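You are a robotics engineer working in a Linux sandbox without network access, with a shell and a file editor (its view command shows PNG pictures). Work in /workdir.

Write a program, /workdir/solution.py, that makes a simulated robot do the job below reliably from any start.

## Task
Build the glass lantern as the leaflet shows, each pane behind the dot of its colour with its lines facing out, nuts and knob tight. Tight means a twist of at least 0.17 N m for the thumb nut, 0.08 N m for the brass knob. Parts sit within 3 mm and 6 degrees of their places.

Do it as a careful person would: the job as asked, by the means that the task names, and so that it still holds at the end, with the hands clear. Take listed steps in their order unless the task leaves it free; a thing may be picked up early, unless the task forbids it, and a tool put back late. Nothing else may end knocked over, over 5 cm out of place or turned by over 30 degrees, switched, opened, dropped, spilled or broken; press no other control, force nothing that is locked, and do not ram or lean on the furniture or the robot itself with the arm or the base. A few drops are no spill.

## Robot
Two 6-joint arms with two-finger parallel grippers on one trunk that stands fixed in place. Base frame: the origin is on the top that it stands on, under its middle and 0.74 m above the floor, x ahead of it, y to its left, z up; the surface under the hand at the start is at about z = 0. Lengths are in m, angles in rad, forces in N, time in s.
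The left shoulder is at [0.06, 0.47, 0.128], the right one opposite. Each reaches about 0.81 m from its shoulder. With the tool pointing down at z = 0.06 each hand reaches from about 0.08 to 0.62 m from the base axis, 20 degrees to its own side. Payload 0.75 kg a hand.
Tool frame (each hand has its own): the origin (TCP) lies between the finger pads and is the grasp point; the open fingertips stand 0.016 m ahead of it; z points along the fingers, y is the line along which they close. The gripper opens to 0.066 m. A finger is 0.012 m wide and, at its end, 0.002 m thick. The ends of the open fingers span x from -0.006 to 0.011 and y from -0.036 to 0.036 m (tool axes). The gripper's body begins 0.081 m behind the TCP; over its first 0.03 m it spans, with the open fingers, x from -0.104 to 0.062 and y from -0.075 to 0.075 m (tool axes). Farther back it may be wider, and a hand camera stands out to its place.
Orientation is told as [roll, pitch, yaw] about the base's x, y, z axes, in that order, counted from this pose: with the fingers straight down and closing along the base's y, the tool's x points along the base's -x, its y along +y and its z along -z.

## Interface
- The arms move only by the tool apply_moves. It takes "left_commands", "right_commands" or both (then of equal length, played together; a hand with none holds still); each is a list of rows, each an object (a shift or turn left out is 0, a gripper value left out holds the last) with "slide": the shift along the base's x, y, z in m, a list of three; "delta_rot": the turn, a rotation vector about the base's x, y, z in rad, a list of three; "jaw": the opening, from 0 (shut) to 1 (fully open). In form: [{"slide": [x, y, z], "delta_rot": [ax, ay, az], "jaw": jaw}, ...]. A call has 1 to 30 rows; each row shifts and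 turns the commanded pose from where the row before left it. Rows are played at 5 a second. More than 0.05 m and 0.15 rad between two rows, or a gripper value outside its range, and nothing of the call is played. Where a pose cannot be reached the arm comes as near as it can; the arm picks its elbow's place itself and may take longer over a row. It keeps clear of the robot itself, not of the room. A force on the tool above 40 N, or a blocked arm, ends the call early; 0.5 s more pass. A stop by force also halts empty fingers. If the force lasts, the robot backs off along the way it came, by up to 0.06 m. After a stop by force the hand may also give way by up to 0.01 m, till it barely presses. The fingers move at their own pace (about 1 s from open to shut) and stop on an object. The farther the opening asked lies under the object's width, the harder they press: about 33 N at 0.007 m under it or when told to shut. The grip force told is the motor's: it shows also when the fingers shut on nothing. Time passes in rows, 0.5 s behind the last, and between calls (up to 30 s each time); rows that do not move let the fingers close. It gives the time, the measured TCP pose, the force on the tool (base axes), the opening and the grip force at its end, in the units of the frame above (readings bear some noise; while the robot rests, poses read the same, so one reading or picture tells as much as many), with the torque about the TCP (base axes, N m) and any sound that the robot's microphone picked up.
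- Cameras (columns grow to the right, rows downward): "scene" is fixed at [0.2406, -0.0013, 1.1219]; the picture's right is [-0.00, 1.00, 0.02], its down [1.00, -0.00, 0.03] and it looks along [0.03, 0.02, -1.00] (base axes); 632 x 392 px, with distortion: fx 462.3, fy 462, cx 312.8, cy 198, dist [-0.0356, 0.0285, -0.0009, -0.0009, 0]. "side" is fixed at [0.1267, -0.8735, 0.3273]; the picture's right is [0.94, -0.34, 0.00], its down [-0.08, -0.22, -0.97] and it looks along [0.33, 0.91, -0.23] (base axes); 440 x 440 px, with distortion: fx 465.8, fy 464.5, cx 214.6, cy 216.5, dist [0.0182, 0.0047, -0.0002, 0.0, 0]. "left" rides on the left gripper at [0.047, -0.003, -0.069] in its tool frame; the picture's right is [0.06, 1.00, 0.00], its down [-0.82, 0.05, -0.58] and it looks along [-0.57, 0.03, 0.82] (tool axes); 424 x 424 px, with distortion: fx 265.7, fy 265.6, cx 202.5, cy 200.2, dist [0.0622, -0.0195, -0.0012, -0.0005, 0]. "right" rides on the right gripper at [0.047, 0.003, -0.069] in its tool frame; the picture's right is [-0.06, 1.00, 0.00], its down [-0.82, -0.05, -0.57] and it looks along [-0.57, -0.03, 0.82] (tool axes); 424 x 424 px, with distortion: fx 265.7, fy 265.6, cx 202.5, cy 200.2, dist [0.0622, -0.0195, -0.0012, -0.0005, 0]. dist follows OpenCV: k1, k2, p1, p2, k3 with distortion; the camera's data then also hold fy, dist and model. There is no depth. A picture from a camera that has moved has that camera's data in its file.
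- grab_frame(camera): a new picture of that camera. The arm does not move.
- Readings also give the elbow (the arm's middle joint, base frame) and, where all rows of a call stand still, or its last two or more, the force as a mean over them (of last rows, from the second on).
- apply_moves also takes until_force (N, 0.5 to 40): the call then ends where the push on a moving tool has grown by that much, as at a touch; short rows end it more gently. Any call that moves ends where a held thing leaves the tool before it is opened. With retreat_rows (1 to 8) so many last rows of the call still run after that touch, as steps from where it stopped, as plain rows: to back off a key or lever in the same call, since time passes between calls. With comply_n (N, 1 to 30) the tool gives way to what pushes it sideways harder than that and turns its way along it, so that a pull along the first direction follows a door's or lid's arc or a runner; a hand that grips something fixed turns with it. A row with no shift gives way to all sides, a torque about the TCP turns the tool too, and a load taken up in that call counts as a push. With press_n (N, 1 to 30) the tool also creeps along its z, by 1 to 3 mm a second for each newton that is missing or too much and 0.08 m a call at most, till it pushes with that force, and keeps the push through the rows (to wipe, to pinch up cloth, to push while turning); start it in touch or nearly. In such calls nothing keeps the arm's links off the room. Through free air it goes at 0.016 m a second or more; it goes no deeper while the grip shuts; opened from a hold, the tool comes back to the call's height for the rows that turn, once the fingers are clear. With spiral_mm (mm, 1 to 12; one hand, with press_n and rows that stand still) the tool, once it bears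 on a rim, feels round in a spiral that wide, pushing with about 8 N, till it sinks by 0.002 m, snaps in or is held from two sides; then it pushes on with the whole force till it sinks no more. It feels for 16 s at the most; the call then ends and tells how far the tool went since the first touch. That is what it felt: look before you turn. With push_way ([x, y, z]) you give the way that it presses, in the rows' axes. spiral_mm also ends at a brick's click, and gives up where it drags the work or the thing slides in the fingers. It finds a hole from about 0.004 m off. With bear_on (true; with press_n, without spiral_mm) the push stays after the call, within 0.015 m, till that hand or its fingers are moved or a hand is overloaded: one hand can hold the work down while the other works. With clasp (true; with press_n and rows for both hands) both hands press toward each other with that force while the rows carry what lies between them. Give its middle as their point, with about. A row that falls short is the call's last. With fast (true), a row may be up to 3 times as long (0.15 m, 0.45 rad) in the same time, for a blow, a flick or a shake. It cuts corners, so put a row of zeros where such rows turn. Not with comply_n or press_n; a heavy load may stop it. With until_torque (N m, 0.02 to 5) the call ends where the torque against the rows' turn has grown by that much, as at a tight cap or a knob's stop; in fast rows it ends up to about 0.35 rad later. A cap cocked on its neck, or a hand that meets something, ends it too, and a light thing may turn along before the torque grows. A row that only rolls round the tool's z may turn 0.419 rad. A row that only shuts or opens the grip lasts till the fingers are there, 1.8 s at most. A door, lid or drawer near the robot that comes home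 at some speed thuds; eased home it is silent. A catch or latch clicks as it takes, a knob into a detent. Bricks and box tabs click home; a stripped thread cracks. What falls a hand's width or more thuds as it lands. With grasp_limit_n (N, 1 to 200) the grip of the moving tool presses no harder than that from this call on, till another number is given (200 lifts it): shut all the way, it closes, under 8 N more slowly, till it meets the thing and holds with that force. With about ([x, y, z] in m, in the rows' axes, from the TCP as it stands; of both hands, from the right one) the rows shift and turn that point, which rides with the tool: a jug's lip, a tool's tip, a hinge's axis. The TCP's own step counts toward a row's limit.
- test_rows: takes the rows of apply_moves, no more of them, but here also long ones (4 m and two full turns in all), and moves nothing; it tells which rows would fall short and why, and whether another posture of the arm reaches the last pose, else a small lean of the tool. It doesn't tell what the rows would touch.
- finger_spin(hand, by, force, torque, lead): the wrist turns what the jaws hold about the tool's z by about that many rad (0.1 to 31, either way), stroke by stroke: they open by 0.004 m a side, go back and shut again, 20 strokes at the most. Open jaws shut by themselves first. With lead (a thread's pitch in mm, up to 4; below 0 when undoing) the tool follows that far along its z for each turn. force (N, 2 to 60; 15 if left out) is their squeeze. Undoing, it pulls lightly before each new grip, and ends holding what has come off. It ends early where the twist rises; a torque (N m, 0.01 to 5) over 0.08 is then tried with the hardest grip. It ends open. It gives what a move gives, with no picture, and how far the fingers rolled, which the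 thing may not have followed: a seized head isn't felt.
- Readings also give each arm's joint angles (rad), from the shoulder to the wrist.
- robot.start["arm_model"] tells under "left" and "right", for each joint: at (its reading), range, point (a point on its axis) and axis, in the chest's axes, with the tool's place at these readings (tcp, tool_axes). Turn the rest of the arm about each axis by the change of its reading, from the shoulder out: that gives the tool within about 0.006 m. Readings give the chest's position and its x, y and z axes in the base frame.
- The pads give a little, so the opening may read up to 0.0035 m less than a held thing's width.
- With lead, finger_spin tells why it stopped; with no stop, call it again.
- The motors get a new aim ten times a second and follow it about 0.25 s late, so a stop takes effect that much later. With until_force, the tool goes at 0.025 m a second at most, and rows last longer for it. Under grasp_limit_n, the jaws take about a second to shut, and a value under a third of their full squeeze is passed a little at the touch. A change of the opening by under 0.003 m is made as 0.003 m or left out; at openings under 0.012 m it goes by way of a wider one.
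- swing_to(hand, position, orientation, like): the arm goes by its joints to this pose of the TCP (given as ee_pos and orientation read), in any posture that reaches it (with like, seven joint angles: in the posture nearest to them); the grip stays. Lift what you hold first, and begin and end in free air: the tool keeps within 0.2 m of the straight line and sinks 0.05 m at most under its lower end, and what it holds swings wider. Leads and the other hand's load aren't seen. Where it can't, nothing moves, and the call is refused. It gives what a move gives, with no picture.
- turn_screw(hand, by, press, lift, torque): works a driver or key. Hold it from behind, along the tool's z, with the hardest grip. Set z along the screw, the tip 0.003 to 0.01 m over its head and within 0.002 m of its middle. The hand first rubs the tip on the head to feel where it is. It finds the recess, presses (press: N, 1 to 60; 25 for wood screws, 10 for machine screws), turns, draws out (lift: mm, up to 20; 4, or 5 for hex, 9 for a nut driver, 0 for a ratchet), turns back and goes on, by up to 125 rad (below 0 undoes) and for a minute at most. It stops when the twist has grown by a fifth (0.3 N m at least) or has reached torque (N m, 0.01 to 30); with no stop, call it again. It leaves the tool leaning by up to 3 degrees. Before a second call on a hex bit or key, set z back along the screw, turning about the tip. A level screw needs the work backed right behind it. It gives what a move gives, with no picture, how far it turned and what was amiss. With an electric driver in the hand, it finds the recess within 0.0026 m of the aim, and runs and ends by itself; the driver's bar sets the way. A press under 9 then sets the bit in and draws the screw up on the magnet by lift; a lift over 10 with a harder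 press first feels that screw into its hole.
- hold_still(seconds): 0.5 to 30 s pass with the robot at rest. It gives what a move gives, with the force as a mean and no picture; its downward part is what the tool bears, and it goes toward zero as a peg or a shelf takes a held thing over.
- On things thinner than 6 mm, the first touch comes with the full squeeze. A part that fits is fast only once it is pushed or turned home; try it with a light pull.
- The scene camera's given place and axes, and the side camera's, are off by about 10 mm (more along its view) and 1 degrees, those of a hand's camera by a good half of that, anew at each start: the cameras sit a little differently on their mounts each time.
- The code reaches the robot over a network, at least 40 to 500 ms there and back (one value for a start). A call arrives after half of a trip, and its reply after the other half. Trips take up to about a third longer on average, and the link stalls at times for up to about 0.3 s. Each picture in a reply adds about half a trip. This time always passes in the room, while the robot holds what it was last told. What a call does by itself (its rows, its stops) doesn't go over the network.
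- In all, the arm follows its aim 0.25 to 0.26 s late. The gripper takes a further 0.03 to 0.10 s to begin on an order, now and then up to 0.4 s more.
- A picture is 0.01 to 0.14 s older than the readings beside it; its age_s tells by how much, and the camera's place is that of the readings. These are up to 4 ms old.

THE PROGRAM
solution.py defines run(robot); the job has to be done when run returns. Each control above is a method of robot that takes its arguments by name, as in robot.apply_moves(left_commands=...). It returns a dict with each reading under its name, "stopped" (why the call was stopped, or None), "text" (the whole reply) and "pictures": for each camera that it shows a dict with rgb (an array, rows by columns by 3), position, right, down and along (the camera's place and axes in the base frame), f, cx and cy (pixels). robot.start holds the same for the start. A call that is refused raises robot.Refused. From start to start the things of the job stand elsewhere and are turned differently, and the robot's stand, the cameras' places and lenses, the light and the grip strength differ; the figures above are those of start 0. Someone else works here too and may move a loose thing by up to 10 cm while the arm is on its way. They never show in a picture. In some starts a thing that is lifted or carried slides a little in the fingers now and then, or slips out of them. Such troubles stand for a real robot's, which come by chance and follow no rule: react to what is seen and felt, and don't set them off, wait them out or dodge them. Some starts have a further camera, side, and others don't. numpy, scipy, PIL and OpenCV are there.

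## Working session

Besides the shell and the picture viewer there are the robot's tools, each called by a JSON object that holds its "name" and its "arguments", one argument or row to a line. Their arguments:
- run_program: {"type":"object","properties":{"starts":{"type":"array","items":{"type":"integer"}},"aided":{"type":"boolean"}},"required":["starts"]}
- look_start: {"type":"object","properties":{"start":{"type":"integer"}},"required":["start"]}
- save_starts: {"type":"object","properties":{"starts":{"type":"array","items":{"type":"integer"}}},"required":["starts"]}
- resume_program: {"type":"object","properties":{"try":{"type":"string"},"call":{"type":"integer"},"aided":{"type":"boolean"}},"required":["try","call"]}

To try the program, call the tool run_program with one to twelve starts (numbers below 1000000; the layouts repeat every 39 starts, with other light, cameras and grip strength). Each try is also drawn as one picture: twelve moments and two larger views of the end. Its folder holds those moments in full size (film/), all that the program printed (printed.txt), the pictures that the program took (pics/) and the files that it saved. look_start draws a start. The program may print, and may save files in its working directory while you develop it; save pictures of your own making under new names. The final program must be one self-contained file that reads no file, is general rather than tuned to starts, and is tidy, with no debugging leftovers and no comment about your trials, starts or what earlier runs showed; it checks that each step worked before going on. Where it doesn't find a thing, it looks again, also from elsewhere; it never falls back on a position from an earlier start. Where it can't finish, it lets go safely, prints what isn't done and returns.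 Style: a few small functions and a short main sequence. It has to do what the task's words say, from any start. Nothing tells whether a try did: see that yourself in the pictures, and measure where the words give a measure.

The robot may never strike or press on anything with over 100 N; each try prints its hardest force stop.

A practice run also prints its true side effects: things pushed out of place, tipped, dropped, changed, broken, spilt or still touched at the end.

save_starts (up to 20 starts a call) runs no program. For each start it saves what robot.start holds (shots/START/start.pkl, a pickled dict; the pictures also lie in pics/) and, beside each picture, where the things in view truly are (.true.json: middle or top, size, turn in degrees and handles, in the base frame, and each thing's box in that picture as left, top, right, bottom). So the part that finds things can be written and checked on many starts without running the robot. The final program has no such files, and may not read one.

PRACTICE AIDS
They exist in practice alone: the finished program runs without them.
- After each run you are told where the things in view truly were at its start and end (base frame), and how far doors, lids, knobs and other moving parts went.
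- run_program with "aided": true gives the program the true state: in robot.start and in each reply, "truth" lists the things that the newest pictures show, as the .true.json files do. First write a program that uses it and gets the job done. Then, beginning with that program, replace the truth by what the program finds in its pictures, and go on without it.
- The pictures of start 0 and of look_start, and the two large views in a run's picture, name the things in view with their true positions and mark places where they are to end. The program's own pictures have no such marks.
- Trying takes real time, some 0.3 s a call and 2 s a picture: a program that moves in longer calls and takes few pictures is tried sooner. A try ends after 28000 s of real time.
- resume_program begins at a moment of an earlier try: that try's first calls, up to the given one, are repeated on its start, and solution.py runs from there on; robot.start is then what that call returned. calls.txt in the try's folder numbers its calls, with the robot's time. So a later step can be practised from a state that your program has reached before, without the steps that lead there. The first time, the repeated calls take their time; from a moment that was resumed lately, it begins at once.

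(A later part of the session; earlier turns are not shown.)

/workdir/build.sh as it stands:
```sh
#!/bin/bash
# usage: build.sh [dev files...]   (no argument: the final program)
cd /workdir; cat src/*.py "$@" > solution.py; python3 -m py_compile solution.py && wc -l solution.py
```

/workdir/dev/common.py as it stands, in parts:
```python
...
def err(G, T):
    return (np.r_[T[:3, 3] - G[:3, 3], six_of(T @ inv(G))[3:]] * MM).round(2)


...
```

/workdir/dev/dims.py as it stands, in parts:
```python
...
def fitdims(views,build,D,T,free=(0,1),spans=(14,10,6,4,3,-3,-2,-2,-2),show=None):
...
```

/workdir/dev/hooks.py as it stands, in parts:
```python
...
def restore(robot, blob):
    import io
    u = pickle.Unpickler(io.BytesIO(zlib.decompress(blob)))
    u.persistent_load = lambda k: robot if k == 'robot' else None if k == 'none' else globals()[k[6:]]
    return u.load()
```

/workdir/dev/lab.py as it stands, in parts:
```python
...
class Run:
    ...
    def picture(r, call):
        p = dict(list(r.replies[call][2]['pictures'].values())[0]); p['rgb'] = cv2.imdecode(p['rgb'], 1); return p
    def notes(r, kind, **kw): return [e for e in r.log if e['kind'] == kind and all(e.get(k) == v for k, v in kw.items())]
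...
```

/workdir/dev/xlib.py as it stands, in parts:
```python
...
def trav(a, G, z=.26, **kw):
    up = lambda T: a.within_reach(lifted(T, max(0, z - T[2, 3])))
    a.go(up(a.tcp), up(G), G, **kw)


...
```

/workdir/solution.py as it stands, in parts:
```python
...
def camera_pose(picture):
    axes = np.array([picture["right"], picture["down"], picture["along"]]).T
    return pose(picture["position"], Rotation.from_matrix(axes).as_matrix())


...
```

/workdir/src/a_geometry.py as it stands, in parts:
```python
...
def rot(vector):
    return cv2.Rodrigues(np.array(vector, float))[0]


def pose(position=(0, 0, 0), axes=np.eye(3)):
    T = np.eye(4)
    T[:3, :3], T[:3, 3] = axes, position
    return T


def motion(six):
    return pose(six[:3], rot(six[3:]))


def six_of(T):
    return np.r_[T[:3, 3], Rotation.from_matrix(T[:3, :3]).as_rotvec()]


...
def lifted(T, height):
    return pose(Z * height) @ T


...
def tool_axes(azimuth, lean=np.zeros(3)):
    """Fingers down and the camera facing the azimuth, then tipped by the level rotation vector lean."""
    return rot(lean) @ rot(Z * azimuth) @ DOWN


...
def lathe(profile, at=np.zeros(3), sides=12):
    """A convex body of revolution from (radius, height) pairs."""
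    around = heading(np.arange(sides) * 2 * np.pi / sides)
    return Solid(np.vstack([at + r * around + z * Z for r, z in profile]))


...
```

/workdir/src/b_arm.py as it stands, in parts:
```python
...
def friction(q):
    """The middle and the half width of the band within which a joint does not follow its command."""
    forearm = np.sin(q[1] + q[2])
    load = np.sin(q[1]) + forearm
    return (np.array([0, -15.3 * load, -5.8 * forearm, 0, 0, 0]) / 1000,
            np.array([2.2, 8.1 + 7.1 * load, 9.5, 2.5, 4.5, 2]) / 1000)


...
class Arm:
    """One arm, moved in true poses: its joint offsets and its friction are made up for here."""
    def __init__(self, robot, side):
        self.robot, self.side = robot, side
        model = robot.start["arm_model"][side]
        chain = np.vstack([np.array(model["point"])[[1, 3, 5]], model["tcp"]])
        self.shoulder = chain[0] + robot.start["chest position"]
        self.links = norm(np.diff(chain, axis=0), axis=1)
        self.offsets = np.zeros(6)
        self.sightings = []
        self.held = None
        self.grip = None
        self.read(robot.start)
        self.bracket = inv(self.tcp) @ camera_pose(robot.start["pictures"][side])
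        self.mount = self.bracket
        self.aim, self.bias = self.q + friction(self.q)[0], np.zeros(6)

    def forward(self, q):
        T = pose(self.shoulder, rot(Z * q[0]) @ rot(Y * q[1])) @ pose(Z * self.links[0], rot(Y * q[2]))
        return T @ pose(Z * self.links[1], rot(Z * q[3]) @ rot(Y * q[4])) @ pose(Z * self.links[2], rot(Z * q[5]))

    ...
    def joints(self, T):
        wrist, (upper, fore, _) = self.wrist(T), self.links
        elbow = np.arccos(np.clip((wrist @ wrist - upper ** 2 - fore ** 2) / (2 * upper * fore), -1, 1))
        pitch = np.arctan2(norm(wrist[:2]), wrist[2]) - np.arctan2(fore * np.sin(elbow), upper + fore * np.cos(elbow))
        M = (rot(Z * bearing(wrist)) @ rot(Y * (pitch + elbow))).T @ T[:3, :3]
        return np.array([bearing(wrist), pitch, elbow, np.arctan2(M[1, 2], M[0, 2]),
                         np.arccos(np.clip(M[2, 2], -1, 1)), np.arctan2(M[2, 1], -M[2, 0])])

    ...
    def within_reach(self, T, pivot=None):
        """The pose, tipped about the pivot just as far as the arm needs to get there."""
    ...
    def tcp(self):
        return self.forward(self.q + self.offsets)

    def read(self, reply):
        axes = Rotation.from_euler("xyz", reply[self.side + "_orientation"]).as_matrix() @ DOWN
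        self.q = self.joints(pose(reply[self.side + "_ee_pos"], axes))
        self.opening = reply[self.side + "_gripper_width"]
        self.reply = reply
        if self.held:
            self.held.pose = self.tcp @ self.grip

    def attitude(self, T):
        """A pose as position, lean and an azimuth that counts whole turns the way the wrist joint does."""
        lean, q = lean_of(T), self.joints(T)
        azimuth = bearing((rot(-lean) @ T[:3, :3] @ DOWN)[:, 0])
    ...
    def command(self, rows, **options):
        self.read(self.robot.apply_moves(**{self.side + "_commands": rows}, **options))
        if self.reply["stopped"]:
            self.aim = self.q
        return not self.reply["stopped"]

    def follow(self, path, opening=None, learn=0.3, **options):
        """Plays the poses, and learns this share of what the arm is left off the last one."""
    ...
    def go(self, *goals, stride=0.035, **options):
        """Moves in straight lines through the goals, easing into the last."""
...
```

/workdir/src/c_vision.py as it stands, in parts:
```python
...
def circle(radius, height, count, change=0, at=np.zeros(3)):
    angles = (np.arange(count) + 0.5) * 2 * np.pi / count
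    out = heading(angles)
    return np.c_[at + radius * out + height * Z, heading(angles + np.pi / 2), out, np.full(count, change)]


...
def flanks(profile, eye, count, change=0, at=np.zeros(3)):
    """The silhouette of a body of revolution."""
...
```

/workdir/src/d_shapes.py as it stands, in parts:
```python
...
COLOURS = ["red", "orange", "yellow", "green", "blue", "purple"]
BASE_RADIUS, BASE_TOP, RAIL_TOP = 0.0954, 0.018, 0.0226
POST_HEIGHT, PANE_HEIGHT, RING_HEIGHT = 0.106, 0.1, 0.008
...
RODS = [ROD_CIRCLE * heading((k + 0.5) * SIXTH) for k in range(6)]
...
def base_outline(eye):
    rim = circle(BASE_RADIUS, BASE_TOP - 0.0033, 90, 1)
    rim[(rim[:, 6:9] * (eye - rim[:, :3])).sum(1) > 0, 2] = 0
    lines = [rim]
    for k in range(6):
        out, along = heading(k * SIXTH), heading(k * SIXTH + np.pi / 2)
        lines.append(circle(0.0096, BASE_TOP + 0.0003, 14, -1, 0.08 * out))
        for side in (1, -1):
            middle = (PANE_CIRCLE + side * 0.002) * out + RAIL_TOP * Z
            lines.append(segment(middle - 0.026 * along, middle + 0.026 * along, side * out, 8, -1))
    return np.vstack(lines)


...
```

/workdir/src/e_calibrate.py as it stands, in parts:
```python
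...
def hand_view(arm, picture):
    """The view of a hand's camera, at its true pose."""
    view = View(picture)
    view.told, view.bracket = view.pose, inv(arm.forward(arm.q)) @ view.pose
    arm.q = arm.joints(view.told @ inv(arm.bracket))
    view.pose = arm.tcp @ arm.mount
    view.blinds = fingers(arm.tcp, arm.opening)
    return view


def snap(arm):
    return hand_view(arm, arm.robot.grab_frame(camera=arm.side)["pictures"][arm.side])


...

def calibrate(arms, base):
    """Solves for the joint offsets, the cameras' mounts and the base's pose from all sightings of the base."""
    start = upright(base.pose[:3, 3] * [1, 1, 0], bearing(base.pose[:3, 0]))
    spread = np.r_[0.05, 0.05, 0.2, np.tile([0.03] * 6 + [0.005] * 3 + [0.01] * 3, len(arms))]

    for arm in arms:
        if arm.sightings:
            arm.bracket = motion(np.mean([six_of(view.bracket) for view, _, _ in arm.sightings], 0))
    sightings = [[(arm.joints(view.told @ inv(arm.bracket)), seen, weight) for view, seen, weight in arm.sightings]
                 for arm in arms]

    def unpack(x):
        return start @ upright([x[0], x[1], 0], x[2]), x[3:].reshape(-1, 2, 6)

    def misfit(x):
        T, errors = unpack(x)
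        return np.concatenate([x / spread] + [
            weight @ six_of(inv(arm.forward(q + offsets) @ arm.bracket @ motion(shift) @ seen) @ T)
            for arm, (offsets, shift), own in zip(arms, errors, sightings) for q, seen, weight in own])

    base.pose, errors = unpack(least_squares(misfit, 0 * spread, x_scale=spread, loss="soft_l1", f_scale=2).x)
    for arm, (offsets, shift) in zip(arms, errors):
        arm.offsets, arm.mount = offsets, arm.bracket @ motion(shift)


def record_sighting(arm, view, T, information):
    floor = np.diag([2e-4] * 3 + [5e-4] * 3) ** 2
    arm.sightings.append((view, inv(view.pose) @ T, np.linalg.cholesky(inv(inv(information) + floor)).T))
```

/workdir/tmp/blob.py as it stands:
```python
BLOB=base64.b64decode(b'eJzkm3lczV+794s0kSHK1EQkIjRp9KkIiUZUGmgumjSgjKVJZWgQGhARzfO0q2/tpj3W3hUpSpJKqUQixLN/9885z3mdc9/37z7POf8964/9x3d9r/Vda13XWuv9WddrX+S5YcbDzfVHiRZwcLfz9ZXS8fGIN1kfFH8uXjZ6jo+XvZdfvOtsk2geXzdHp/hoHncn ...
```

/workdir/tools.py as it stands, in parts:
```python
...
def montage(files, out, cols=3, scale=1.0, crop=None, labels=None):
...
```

View /workdir/tmp/m1.png

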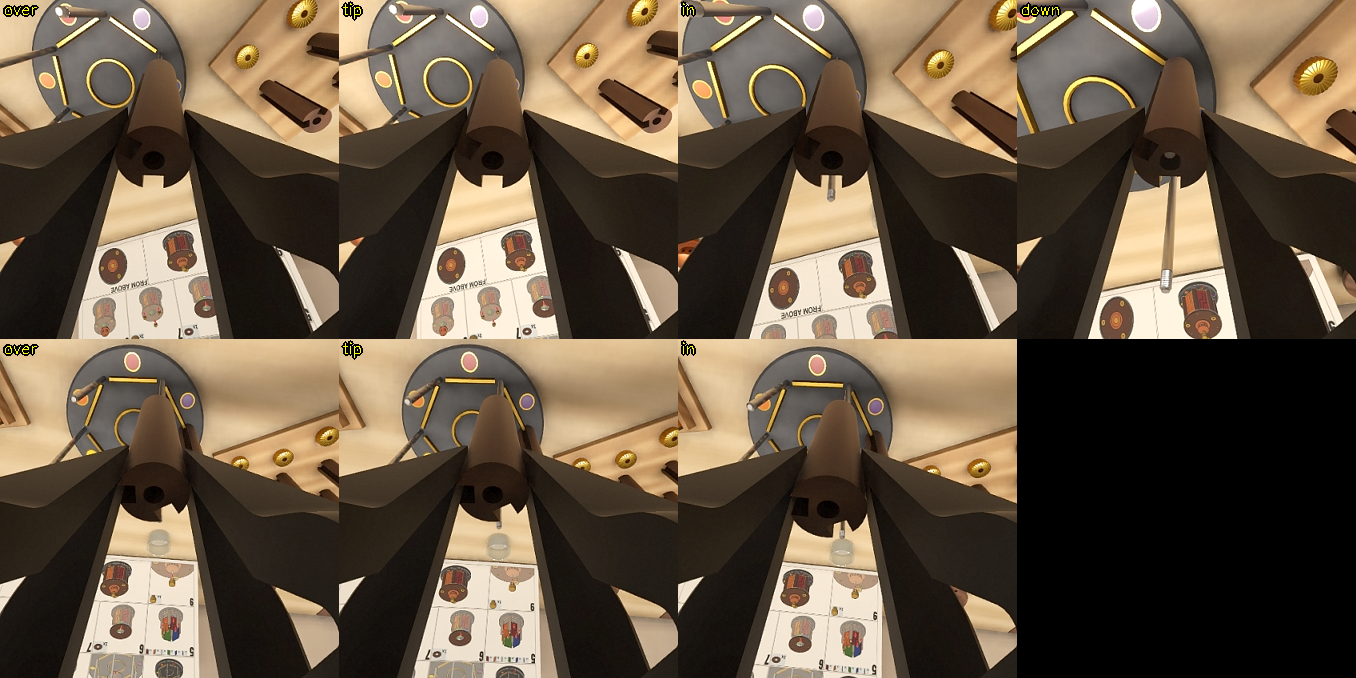

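View /workdir/tmp/m2.png

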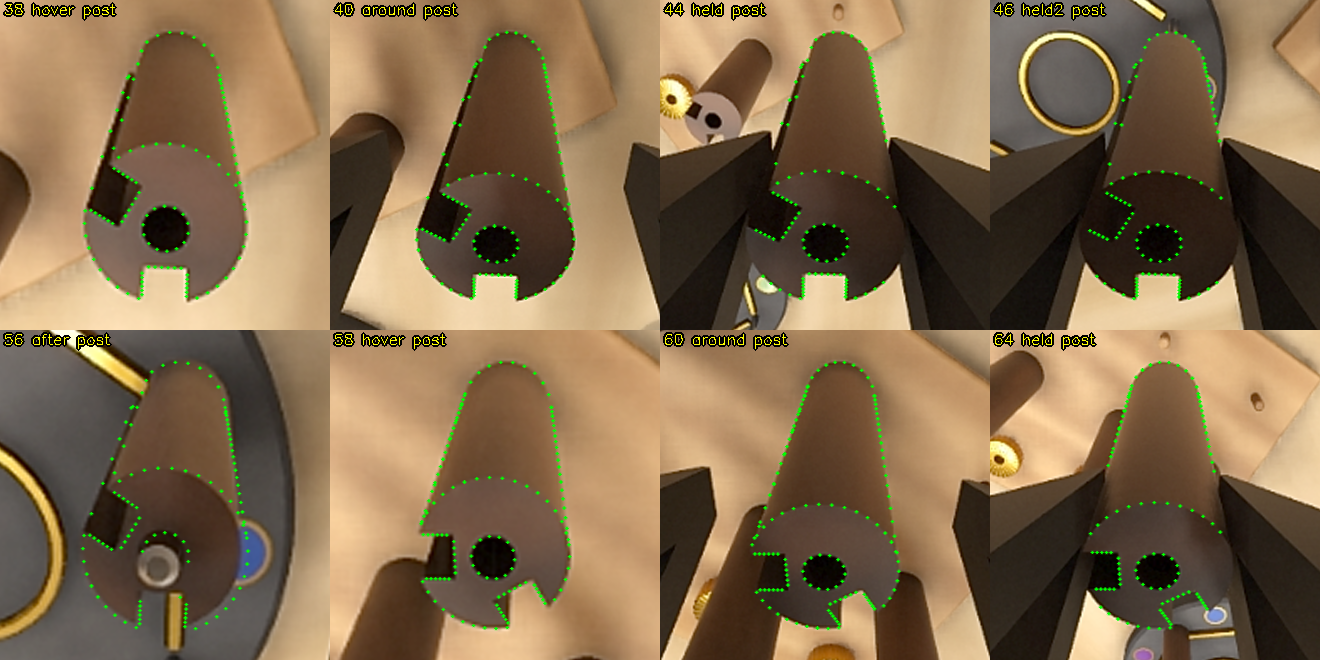

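```bash
cd /workdir
cat > tmp/a.py <<'EOF'
from dev.lab import *
class Rb: pass
def jac(a,q):
    T=a.forward(q);return np.array([np.r_[(a.forward(q+e)-T)[:3,3],six_of(a.forward(q+e)@inv(T))[3:]] for e in np.eye(6)*1e-6]).T/1e-6
for name in ('010_start0','012_start20','012_start41','016_start7','016_start42'):
  for side in('left','right'):
    r=Run(name); rb=Rb(); rb.start=r.start; a=Arm(rb,side); T=a.forward(a.aim);E=[];W=[]
    for n in sorted(r.replies):
        nm,kw,q=r.replies[n]
        rows=kw.get(side+'_commands',[]) if nm=='apply_moves' else []
        for row in rows:T=pose(T[:3,3]+row.get('slide',[0,0,0]),rot(row.get('delta_rot',[0,0,0]))@T[:3,:3])
        if rows:
            a.read(q);E.append(a.joints(T)-a.q-friction(a.q)[0]);W.append(jac(a,a.q).T@np.r_[q[side+'_ft_force'],q[side+'_wrist_torque']])
    E=np.array(E)*1e3;W=np.array(W);out=[]
    for j in range(6):
        p=np.polyfit(W[:,j],E[:,j],1);out.append('%.1f/%.1f/%.1f(%.1f)'%(p[0],p[1],(E[:,j]-np.polyval(p,W[:,j])).std(),E[:,j].std()))
    print(name,side[0],*out)
EOF
./py tmp/a.py
```

```text
010_start0 l -3.2/0.7/5.5(5.8) -0.2/-2.0/17.3(17.3) -2.1/-4.0/6.2(10.1) -5.3/-4.9/9.0(9.1) 1.0/6.0/6.4(6.8) -80.2/4.0/11.6(12.6)
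010_start0 r -4.0/-4.3/7.1(7.6) -3.8/4.8/11.8(13.4) -1.9/1.8/7.1(9.1) -1.9/1.7/9.5(9.6) 0.5/2.2/7.8(7.8) -37.8/-4.0/9.4(9.6)
012_start20 l -2.3/2.0/2.8(2.9) 20.5/-5.7/8.0(15.1) -2.5/-7.4/3.4(10.1) -10.3/-4.5/1.9(3.3) 2.4/7.3/3.6(5.8) -55.3/2.0/3.4(4.1)
012_start20 r -5.1/-0.3/2.7(3.2) 8.3/-10.6/9.7(17.9) -1.8/7.1/8.1(11.9) -10.6/2.0/2.9(3.6) 1.2/-5.0/5.0(6.5) -67.9/0.3/2.6(3.2)
012_start41 l -6.7/3.3/3.9(4.3) 22.4/-8.5/9.4(14.4) -2.4/-6.7/3.7(9.1) -7.1/-5.3/2.6(3.2) 2.7/6.5/3.3(5.8) -54.2/4.0/3.7(4.5)
012_start41 r -4.8/-0.5/4.2(4.6) 8.0/-10.0/9.6(16.8) -1.8/6.8/5.0(10.1) -8.8/1.4/3.0(3.7) 1.6/-5.4/3.8(6.7) -65.4/0.9/4.0(4.4)
016_start7 l -2.9/1.6/4.5(5.1) 8.0/5.5/12.0(17.2) -1.6/-13.1/8.5(11.2) -5.4/-4.0/5.8(6.0) 0.8/9.4/6.7(7.2) -147.5/4.4/5.8(7.8)
016_start7 r -5.1/-1.8/4.4(5.1) -1.0/9.4/11.8(11.9) -1.8/-4.5/4.9(8.3) -8.9/0.9/5.8(6.3) 0.5/2.3/5.7(5.8) -17.1/-2.8/6.5(6.6)
016_start42 l -4.1/-1.2/4.9(5.8) 1.2/3.9/14.4(14.5) -0.5/2.6/8.6(8.8) -10.3/-0.3/7.3(7.6) -0.8/0.1/7.2(7.4) -18.5/-3.1/6.2(6.2)
016_start42 r -1.8/-1.8/4.8(5.0) 7.3/4.2/9.3(12.4) -1.5/-3.8/5.9(8.4) -7.7/1.8/4.4(4.7) 0.4/1.9/6.1(6.2) -92.4/-1.9/6.7(7.3)
```

```bash
cd /workdir; cat > dev/x5.py <<'EOF'


def main(robot):
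    arms, parts = restore(robot, BLOB); L, R = arms; a = L
    tip = pose([0, 0, .09])
    for G in (pose([.25, .07, .24], tool_axes(-.6)), a.within_reach(pose([.27, -.04, .24], tool_axes(-1.1)))):
        trav(a, lifted(G, .01), z=.26)
        for mode in ('rows', 'creep'):
            A = []; B = []
            for i in range(8):
                a.go(a.within_reach(lifted(G, .008)), G, stride=.004, learn=.4); snap(a); T = a.tcp; A.append(err(G @ tip, T @ tip)[:3])
                if mode == 'rows': a.follow([lifted(T, -h) for h in (.002, .004, .006)], learn=0)
                else:
                    a.command([{}] * 3, press_n=5, push_way=[0, 0, -1])
                snap(a); B.append(err(T @ tip, a.tcp @ tip)[:3])
                if mode == 'creep': a.aim = a.aim + a.q - (a.joints(T) - a.offsets)
            print(mode, 'approach', np.array(A).T.round(1).tolist()); print(mode, 'descent', np.array(B).T.round(1).tolist())
EOF
./build.sh dev/hooks.py dev/common.py dev/xlib.py tmp/blob.py dev/x5.py
```

```text
759 solution.py
```

{"name": "resume_program", "arguments": {
  "try": "015_start7",
  "call": 36
}}

```text
start 7: the program ran to its end; ended at 282 s after 130 calls; force stops 0; side effects: none; picture: runs/018_start7/film.png
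truly, at the start (base frame, m): slate lantern base middle [0.198, -0.024, 0.072], turned -84.0 degrees; grooved post middle [0.219, 0.276, 0.067], turned 29.0 degrees; grooved post middle [0.25, 0.219, 0.067], turned 29.0 degrees; grooved post middle [0.281, 0.162, 0.067], turned 29.0 degrees; grooved post middle [0.272, 0.305, 0.067], turned 29.0 degrees; grooved post middle [0.303, 0.248, 0.067], turned 29.0 degrees; grooved post middle [0.334, 0.191, 0.067], turned 29.0 degrees; red pane middle [0.211, -0.326, 0.062], turned -166.0 degrees; orange pane middle [0.181, -0.21, 0.062], turned -166.0 degrees; yellow pane middle [0.23, -0.404, 0.062], turned -166.0 degrees; green pane middle [0.191, -0.248, 0.062], turned -166.0 degrees; blue pane middle [0.221, -0.365, 0.062], turned -166.0 degrees; purple pane middle [0.201, -0.287, 0.062], turned -166.0 degrees; glass candle cup middle [0.432, 0.037, 0.016], turned 122.0 degrees; votive candle middle [0.599, -0.449, 0.025], turned -63.0 degrees; top ring middle [0.558, 0.256, 0.02], turned -96.0 degrees
truly, at the end (base frame, m): slate lantern base middle [0.198, -0.024, 0.072], turned -84.0 degrees; grooved post middle [0.219, 0.276, 0.067], turned 29.0 degrees; grooved post middle [0.25, 0.219, 0.067], turned 29.0 degrees; grooved post middle [0.281, 0.162, 0.067], turned 29.0 degrees; grooved post middle [0.272, 0.305, 0.067], turned 29.0 degrees; grooved post middle [0.303, 0.248, 0.067], turned 29.0 degrees; grooved post middle [0.334, 0.191, 0.067], turned 29.0 degrees; red pane middle [0.211, -0.326, 0.062], turned -166.0 degrees; orange pane middle [0.181, -0.21, 0.062], turned -166.0 degrees; yellow pane middle [0.23, -0.404, 0.062], turned -166.0 degrees; green pane middle [0.191, -0.248, 0.062], turned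 -166.0 degrees; blue pane middle [0.221, -0.365, 0.062], turned -166.0 degrees; purple pane middle [0.201, -0.287, 0.062], turned -166.0 degrees; glass candle cup middle [0.432, 0.037, 0.016], turned 122.0 degrees; votive candle middle [0.599, -0.449, 0.025], turned -63.0 degrees; top ring middle [0.558, 0.256, 0.02], turned -96.0 degrees
rows approach [[0.4, 0.9, -1.0, 0.9, -0.5, 0.6, -0.1, 0.4], [0.5, -0.8, 0.3, -0.4, -1.5, -1.5, -1.2, -0.6], [-1.7, 1.1, -1.2, -0.8, 1.4, 1.8, -0.8, -0.1]]
rows descent [[0.2, 0.4, 0.4, 0.3, 0.3, 0.2, 0.5, 0.5], [-0.9, -0.9, -0.8, -1.5, -1.4, -0.4, -1.0, -1.4], [-3.8, -3.2, -6.2, -4.3, -3.7, -5.0, -5.6, -4.7]]
creep approach [[-1.2, 0.6, -1.0, 0.1, -0.9, 1.3, -0.2, 0.8], [-1.5, -1.5, -1.5, -1.0, -1.2, -0.4, -0.8, -1.0], [1.2, 1.0, 1.1, 1.0, 1.5, 1.2, 1.5, 2.1]]
creep descent [[0.2, -0.3, -0.2, -0.1, -0.5, -0.1, -0.3, -0.3], [0.4, 0.4, 0.2, -0.4, 0.3, -0.0, -0.0, 0.4], [-10.3, -8.4, -9.0, -8.4, -10.3, -8.4, -8.5, -10.3]]
rows approach [[-0.2, 0.3, 0.3, 0.2, 0.3, -0.4, -1.1, -0.4], [-0.6, -1.4, -0.1, -1.0, -0.8, -1.0, -0.6, -1.1], [4.3, 0.4, 0.1, 0.5, 2.2, -0.0, 0.0, 0.0]]
rows descent [[-0.6, -0.8, -0.6, -0.4, -0.4, -1.3, 0.4, 0.0], [-0.3, -0.5, -1.4, -0.9, -0.9, -0.6, -1.1, -0.2], [-9.3, -9.4, -8.6, -9.1, -9.1, -9.7, -8.8, -8.9]]
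creep approach [[1.0, -1.2, 0.4, -0.6, 1.5, -1.1, 0.5, 0.4], [-1.2, -2.1, -0.8, -0.8, -1.1, -0.8, -0.1, -1.3], [1.2, 13.2, 11.6, 14.8, 15.6, 16.3, 16.6, 19.3]]
creep descent [[0.1, -0.0, 0.2, 0.2, 0.1, 0.6, 0.3, -0.5], [-0.4, 0.3, -0.8, -0.6, -0.5, -0.9, -1.1, 0.3], [-18.0, -17.0, -16.5, -19.2, -17.4, -16.3, -15.6, -18.9]]
```

```bash
cd /workdir; cat > tmp/a.py <<'EOF'
from dev.lab import *
import solution
r=Run('018_start7')
class Rb: pass
arms,parts=solution.restore(Rb(),solution.BLOB);a=arms[0]
Q=[];Q1=[]
for n in sorted(r.replies):
    nm,kw,q=r.replies[n]
    if nm=='grab_frame':
        Q.append(a.joints(camera_pose(r.picture(n))@inv(a.bracket)));a.read(r.replies[n-1][2]);Q1.append(a.q)
Q=np.array(Q);Q1=np.array(Q1)
for k,G in ((0,pose([.25,.07,.24],tool_axes(-.6))),(32,a.within_reach(pose([.27,-.04,.24],tool_axes(-1.1))))):
    g=a.joints(G)-a.offsets;print('goal',g,'dir',(a.joints(lifted(G,-.006))-a.joints(G))*1e3)
    print('approach',((Q[k:k+16:2]-g)*1e3).mean(0),((Q[k:k+16:2]-g)*1e3).std(0));print('picture-reading',((Q-Q1)[k:k+16]*1e3).mean(0))
    D=np.array([Q[i+1]-(a.joints(lifted(a.forward(Q[i]+a.offsets),-.006))-a.offsets) for i in range(k,k+16,2)])*1e3;print('descent',D.mean(0),D.std(0))
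EOF
./py tmp/a.py
```

```text
goal [-1.1521  0.5004  0.9305  0.0484  1.7454 -0.5407] dir [  0.      -3.1848  24.9162   0.     -21.7314   0.    ]
approach [-0.4628  5.7649 -8.5328  0.3549  5.3964  0.1254] [0.5043 1.3329 3.7715 1.6343 2.3894 0.6853]
picture-reading [-0.9188  5.8703 -9.9126 -0.0644  4.9309 -0.7326]
descent [-0.1872  1.9302 -7.7447 -0.119   3.0298 -0.9281] [0.4253 0.8426 3.7094 0.2415 3.0928 0.6121]
goal [-1.2049  0.8439  0.3791  0.0484  1.7422 -0.0935] dir [  0.     -16.2874  50.4483   0.     -34.1609   0.    ]
approach [ -0.3915   8.1707 -18.1221  -0.7521   9.6186  -1.5364] [0.464  6.3615 9.8999 1.5809 7.0673 0.5016]
picture-reading [ -0.1287   8.0282 -15.5674  -0.2944   8.1926   0.4648]
descent [ 0.1577  7.3324 -3.3062 -2.8431  0.7808  0.7812] [0.222  4.7689 8.8449 1.3957 5.5503 1.7108]
```

```bash
cd /workdir; cat > tmp/a.py <<'EOF'
from dev.lab import *
class Rb: pass
for name,side in (('016_start7','left'),('016_start42','right'),('012_start20','right')):
    r=Run(name); rb=Rb(); rb.start=r.start; a=Arm(rb,side);print(name,side,(six_of(a.bracket)*1e3).round(1))
    k=0
    for n in sorted(r.replies):
        nm,kw,q=r.replies[n]
        if nm=='grab_frame' and kw['camera']==side and k<13:
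            a.read(r.replies[n-1][2]);b=inv(a.tcp)@camera_pose(r.picture(n));k+=1
            if name[:3]=='016' or k%3==0:print((six_of(b@inv(a.bracket))*1e3).round(1),a.q.round(2),r.picture(n)['age_s'],[x for x in q if 'ee' in x])
EOF
./py tmp/a.py
```

```text
016_start7 left [  46.7   -4.5  -66.9 -490.1 -462.6 1458.5]
[-1.2  2.   0.7 -0.1  1.6  1.9] [-1.29  0.13  1.55  0.01  1.16  0.  ] 0.043 []
[-0.2  1.7  0.7 -0.6  0.7  0.5] [-1.29 -0.39  2.12  0.04  0.85  0.02] 0.034 []
[ 0.2  0.4  0.7 -1.3  1.   0.5] [-1.43  0.29  1.36  0.07  1.23 -1.53] 0.033 []
[ 0.2  3.   0.6 -1.2  0.1 -0. ] [-1.16  0.31  1.33  0.    1.23  1.54] 0.031 []
[-1.2  1.4  0.3 -0.2  4.   2.3] [-1.3   0.6   0.94  0.05  1.64 -0.  ] 0.021 []
[ 1.   1.3  0.9 -1.8  1.3  0.9] [-1.38  0.12  1.63  0.1   0.83 -2.7 ] 0.026 []
[ 0.2  0.3  0.4 -1.1  1.   0.1] [-1.72  0.56  1.13  0.49  1.53 -1.18] 0.032 []
[-0.2  3.3 -0.1 -1.6 -0.2  0.7] [-0.88  0.55  1.14 -0.39  1.52  1.16] 0.033 []
[-0.9  1.5  0.4 -0.9  2.2  0.6] [-1.3   0.47  0.41  0.05  2.06 -0.01] 0.045 []
[-1.1  1.9  0.3 -0.7  0.8  0.4] [-1.3   0.86  0.59  0.05  1.63 -0.01] 0.035 []
[-0.1  0.3 -0.  -0.2  1.7  1. ] [-1.3   0.81  0.67  0.04  1.7  -1.51] 0.045 []
[ 0.3  3.3  0.2 -1.3  1.   0.3] [-1.3   0.8   0.68  0.05  1.69  1.49] 0.038 []
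016_start42 right [  46.9    3.2  -68.2 -470.3 -498.2 1576. ]
[-0.3 -0.3  0.1  0.9 -0.1 -0.7] [ 1.11  0.02  1.67  0.    1.16 -0.01] 0.016 []
[-0.1 -0.4  0.3  1.7  0.4  0.2] [ 1.08 -0.47  2.16  0.05  0.86 -0.06] 0.036 []
[ 0.  -0.7  0.3  1.8  0.2  0.4] [ 0.97  0.23  1.43  0.08  1.18 -1.57] 0.02 []
[ 0.2 -0.3  0.3  1.7  0.5 -1.2] [ 1.25  0.24  1.42 -0.    1.18  1.54] 0.023 []
[-0.5 -0.5  0.2  1.9  1.2 -1. ] [ 1.1   0.5   1.08  0.04  1.55 -0.02] 0.041 []
[ 0.3 -0.5  0.4  2.4  0.8 -1.2] [ 1.01  0.05  1.71  0.11  0.77 -2.74] 0.02 []
[-0.1 -1.   0.3  1.9  1.1 -1.7] [ 0.65  0.48  1.24  0.48  1.46 -1.23] 0.028 []
[-0.   0.2  0.4  1.8  0.9 -0.7] [ 1.54  0.48  1.23 -0.41  1.48  1.17] 0.024 []
[-0.2 -0.6  0.2  1.5  0.9 -1. ] [ 1.1   0.4   0.5   0.04  2.04 -0.03] 0.02 []
[-0.3 -0.5  0.1  1.6  0.2 -0.5] [ 1.1   0.74  0.78  0.04  1.52 -0.02] 0.045 []
[ 0.4 -0.8  0.2  0.3  1.  -0.6] [ 1.1   0.68  0.86  0.03  1.58 -1.51] 0.024 []
[ 0.2 -0.   0.2 -0.1  1.3 -0.4] [1.09 0.69 0.85 0.05 1.59 1.47] 0.038 []
012_start20 right [  47.7    2.5  -68.  -468.2 -499.5 1574.8]
[-0.3  0.5  0.4 -1.3  1.4 -0.7] [1.06 0.71 0.76 0.02 1.75 0.56] 0.028 []
[ 0.2  0.4  0.2 -1.   1.3 -0.5] [1.04 0.69 0.78 0.01 1.74 0.54] 0.035 []
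[ 0.4  0.4  0.1 -0.6  0.9 -0.7] [ 1.03  0.67  0.79 -0.01  1.72  0.53] 0.031 []
[-0.2  0.5  0.2 -1.   1.5 -0.5] [ 1.02  0.64  0.82 -0.02  1.7   0.52] 0.048 []
```

```bash
cd /workdir; cat > tmp/a.py <<'EOF'
from dev.lab import *
class Rb: pass
for name in ('016_start7','016_start42','010_start0','009_start6','009_start16'):
  for side in('left','right'):
    r=Run(name); rb=Rb(); rb.start=r.start; a=Arm(rb,side);B=[];J=[];A=[];b=[];Dq=[]
    for n in sorted(r.replies):
        nm,kw,q=r.replies[n]
        if nm=='grab_frame' and kw['camera']==side and side+'_ee_pos' in r.replies[n-1][2]:
            p=r.replies[n-1][2];a.read(p);C=camera_pose(r.picture(n));B.append(six_of(inv(a.tcp)@C));j=np.delete(p[side+'_joint angles'],2);Dq.append(j-a.q)
            J.append(six_of(inv(a.forward(j))@C));A.append(np.c_[a.tcp[:3,:3],np.eye(3)]);b.append(C[:3,3]-a.tcp[:3,3])
    A=np.vstack(A);b=np.concatenate(b);x=np.linalg.lstsq(A,b,rcond=None)[0]
    print(name,side[0],'pose',(np.std(B,0)*1e3).round(1),'joints',(np.std(J,0)*1e3).round(1),'LS',(x*1e3).round(1),round((A@x-b).std()*1e3,2),'dq',(np.mean(Dq,0)*1e3).round(1))
EOF
./py tmp/a.py
```

```text
016_start7 l pose [0.7 1.  0.3 1.2 0.6 0.7] joints [ 420.7  499.2  139.   407.8  739.8 1557.4] LS [ 47.   -2.8 -68.4   0.6  -1.6  -1.6] 0.18 dq [2606.7 -195.   194.2  -93.9    1.3  454.7]
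016_start7 r pose [0.3 0.4 0.2 0.8 0.6 0.8] joints [40.3 37.6  9.6  0.8  0.8  0.9] LS [ 47.    2.8 -68.8   0.3   0.5  -0.9] 0.16 dq [  -0.5 -196.   195.9   -0.1    0.9   -1. ]
016_start42 l pose [0.4 0.7 0.2 0.6 0.7 0.6] joints [ 451.2  509.4  139.8  404.8  773.  1567. ] LS [ 47.   -2.8 -68.4   0.6  -1.   -1.1] 0.12 dq [2376.8 -195.1  195.  -195.1    1.   437.7]
016_start42 r pose [0.3 0.3 0.1 0.5 0.7 0.6] joints [31.1 38.  10.2  0.8  0.9  0.8] LS [ 47.    2.8 -68.6   0.2   0.5  -0.6] 0.12 dq [   0.  -195.6  195.5    0.1    0.6   -1.2]
010_start0 l pose [0.7 0.8 0.3 1.1 1.2 1.1] joints [ 390.9  299.1  138.9  514.   871.7 1734.8] LS [ 47.   -2.8 -68.6   1.2   0.2  -1.4] 0.18 dq [1879.9 -196.1  195.7  -69.9    0.8  987.2]
010_start0 r pose [0.4 0.3 0.3 1.6 1.3 1.1] joints [36.6 39.7 15.   1.7  1.5  1.5] LS [ 47.1   2.8 -68.5  -0.4   0.3  -0.6] 0.19 dq [   0.1 -195.4  194.7   -0.2    0.4   -0.3]
009_start6 l pose [0.8 0.8 0.4 1.  0.7 0.8] joints [ 342.   267.   114.1  430.5  757.5 2094.1] LS [ 47.2  -2.8 -68.4  -1.3   0.8  -1.5] 0.15 dq [1807.  -196.4  195.9 -108.4    0.7  213.2]
009_start6 r pose [0.4 0.4 0.2 0.7 1.1 0.8] joints [29.4 22.3 29.   1.   1.1  1. ] LS [ 47.    2.8 -68.7   0.   -0.4  -0.8] 0.14 dq [   0.8 -195.3  194.8    0.2    1.4   -0.1]
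009_start16 l pose [0.6 0.6 0.3 0.6 0.9 0.6] joints [ 322.   257.   108.5  462.9  824.1 2065.2] LS [ 47.1  -2.9 -68.6  -1.    0.3  -1.2] 0.14 dq [1867.2 -195.5  194.8   34.6    1.3  401.1]
009_start16 r pose [0.3 0.3 0.1 1.  1.1 0.5] joints [29.8 25.6 27.3  1.1  1.   0.7] LS [ 47.1   2.9 -68.4   0.2  -0.3  -0.4] 0.13 dq [  -0.4 -195.2  194.     0.4    2.    -0.7]
```

```bash
cd /workdir
python3 - <<'EOF'
s=open('src/b_arm.py').read()
s=s.replace("        self.offsets = np.zeros(6)\n","        self.offsets, self.shift = np.zeros(6), np.zeros(3)\n")
s=s.replace("""        self.q = self.joints(pose(reply[self.side + "_ee_pos"], axes))
""","""        self.reading = pose(reply[self.side + "_ee_pos"], axes)
        self.q = self.joints(pose(self.shift) @ self.reading)
""")
s=s.replace("""        self.reply = reply
        if self.held:
            self.held.pose = self.tcp @ self.grip
""","""        self.reply = reply
        self.carry_along()

    def carry_along(self):
        if self.held:
            self.held.pose = self.tcp @ self.grip
""")
open('src/b_arm.py','w').write(s)
s=open('src/e_calibrate.py').read()
s=s.replace("view.told, view.bracket = view.pose, inv(arm.forward(arm.q)) @ view.pose","view.told, view.reading = view.pose, arm.reading")
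s=s.replace("    view.pose = arm.tcp @ arm.mount\n","    arm.carry_along()\n    view.pose = arm.tcp @ arm.mount\n")
s=s.replace('''def calibrate(arms, base):''','''def match_readings(arm):
    """Finds the camera's bracket and the steady shift between the readings and the places told with pictures."""
    views = [view for view, _, _ in arm.sightings]
    terms = np.vstack([np.c_[view.reading[:3, :3], np.eye(3)] for view in views] + [0.1 * np.eye(6)[3:]])
    sums = np.concatenate([(view.told - view.reading)[:3, 3] for view in views] + [np.zeros(3)])
    place, arm.shift = np.linalg.lstsq(terms, sums, rcond=None)[0].reshape(2, 3)
    axes = Rotation.from_matrix([(inv(view.reading) @ view.told)[:3, :3] for view in views]).mean()
    arm.bracket = pose(place, axes.as_matrix())


def calibrate(arms, base):''')
s=s.replace('''
    for arm in arms:
        if arm.sightings:
            arm.bracket = motion(np.mean([six_of(view.bracket) for view, _, _ in arm.sightings], 0))
''','')
s=s.replace("inv(inv(information) + floor)).T))\n","inv(inv(information) + floor)).T))\n    match_readings(arm)\n")
open('src/e_calibrate.py','w').write(s)
s=open('src/d_shapes.py').read()
s=s.replace("0.0954, 0.018, 0.0226","0.0954, 0.02, 0.0246").replace("> 0, 2] = 0\n","> 0, 2] = 0.0017\n")
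open('src/d_shapes.py','w').write(s)
EOF
./build.sh dev/hooks.py dev/common.py; sed -i 's/^r=Run(.010_start0.)/r=Run("010_start0")/' dev/dims.py
cat > tmp/a.py <<'EOF'
from dev.lab import *
import dev.dims as d
r=d.r;B=r.notes('cal')[0]['base'];ims=[]
def rod(D,eye):
    return np.vstack([flanks([(D['r'],.09),(D['r'],D['z'])],eye,10),circle(D['r'],D['z'],16),circle(D['r2'],D['z2'],12)]),[lathe([(D['r'],.02),(D['r'],D['z'])])]
for k in range(6):
    E=r.notes('view',tag='rod%d'%k)
    if E:
        vs=[Vw(r,e) for e in E];T=B@pose(RODS[k]);z=(.130,.141)[k%2]
        T2=d.fitdims(vs,rod,dict(r=.003,z=z-.001,r2=.0018,z2=z),T,spans=(3,3,-3,-2,-2),show=(z-.005,.012));print(k,(inv(T)@T2)[:3,3]*1e3)
montage(d.IMS,'tmp/m1.png',5)
EOF
./py tmp/a.py
```

```text
703 solution.py
{'r': 2.68, 'z': 129.63, 'r2': 1.81, 'z2': 130.82} [238.3  47.2   0.    0.   -0.   79.3] res 0.48
0 [ 0.5269 -0.4434  0.    ]
{'r': 2.61, 'z': 139.58, 'r2': 1.58, 'z2': 140.06} [191.4  -7.8  -0.   -0.    0.   79.3] res 0.40
1 [ 0.1312 -0.527  -0.    ]
{'r': 3.12, 'z': 140.26, 'r2': 1.8, 'z2': 141.0} [307.9  33.6   0.    0.   -0.   79.3] res 0.35
5 [0.0921 0.5849 0.    ]
```

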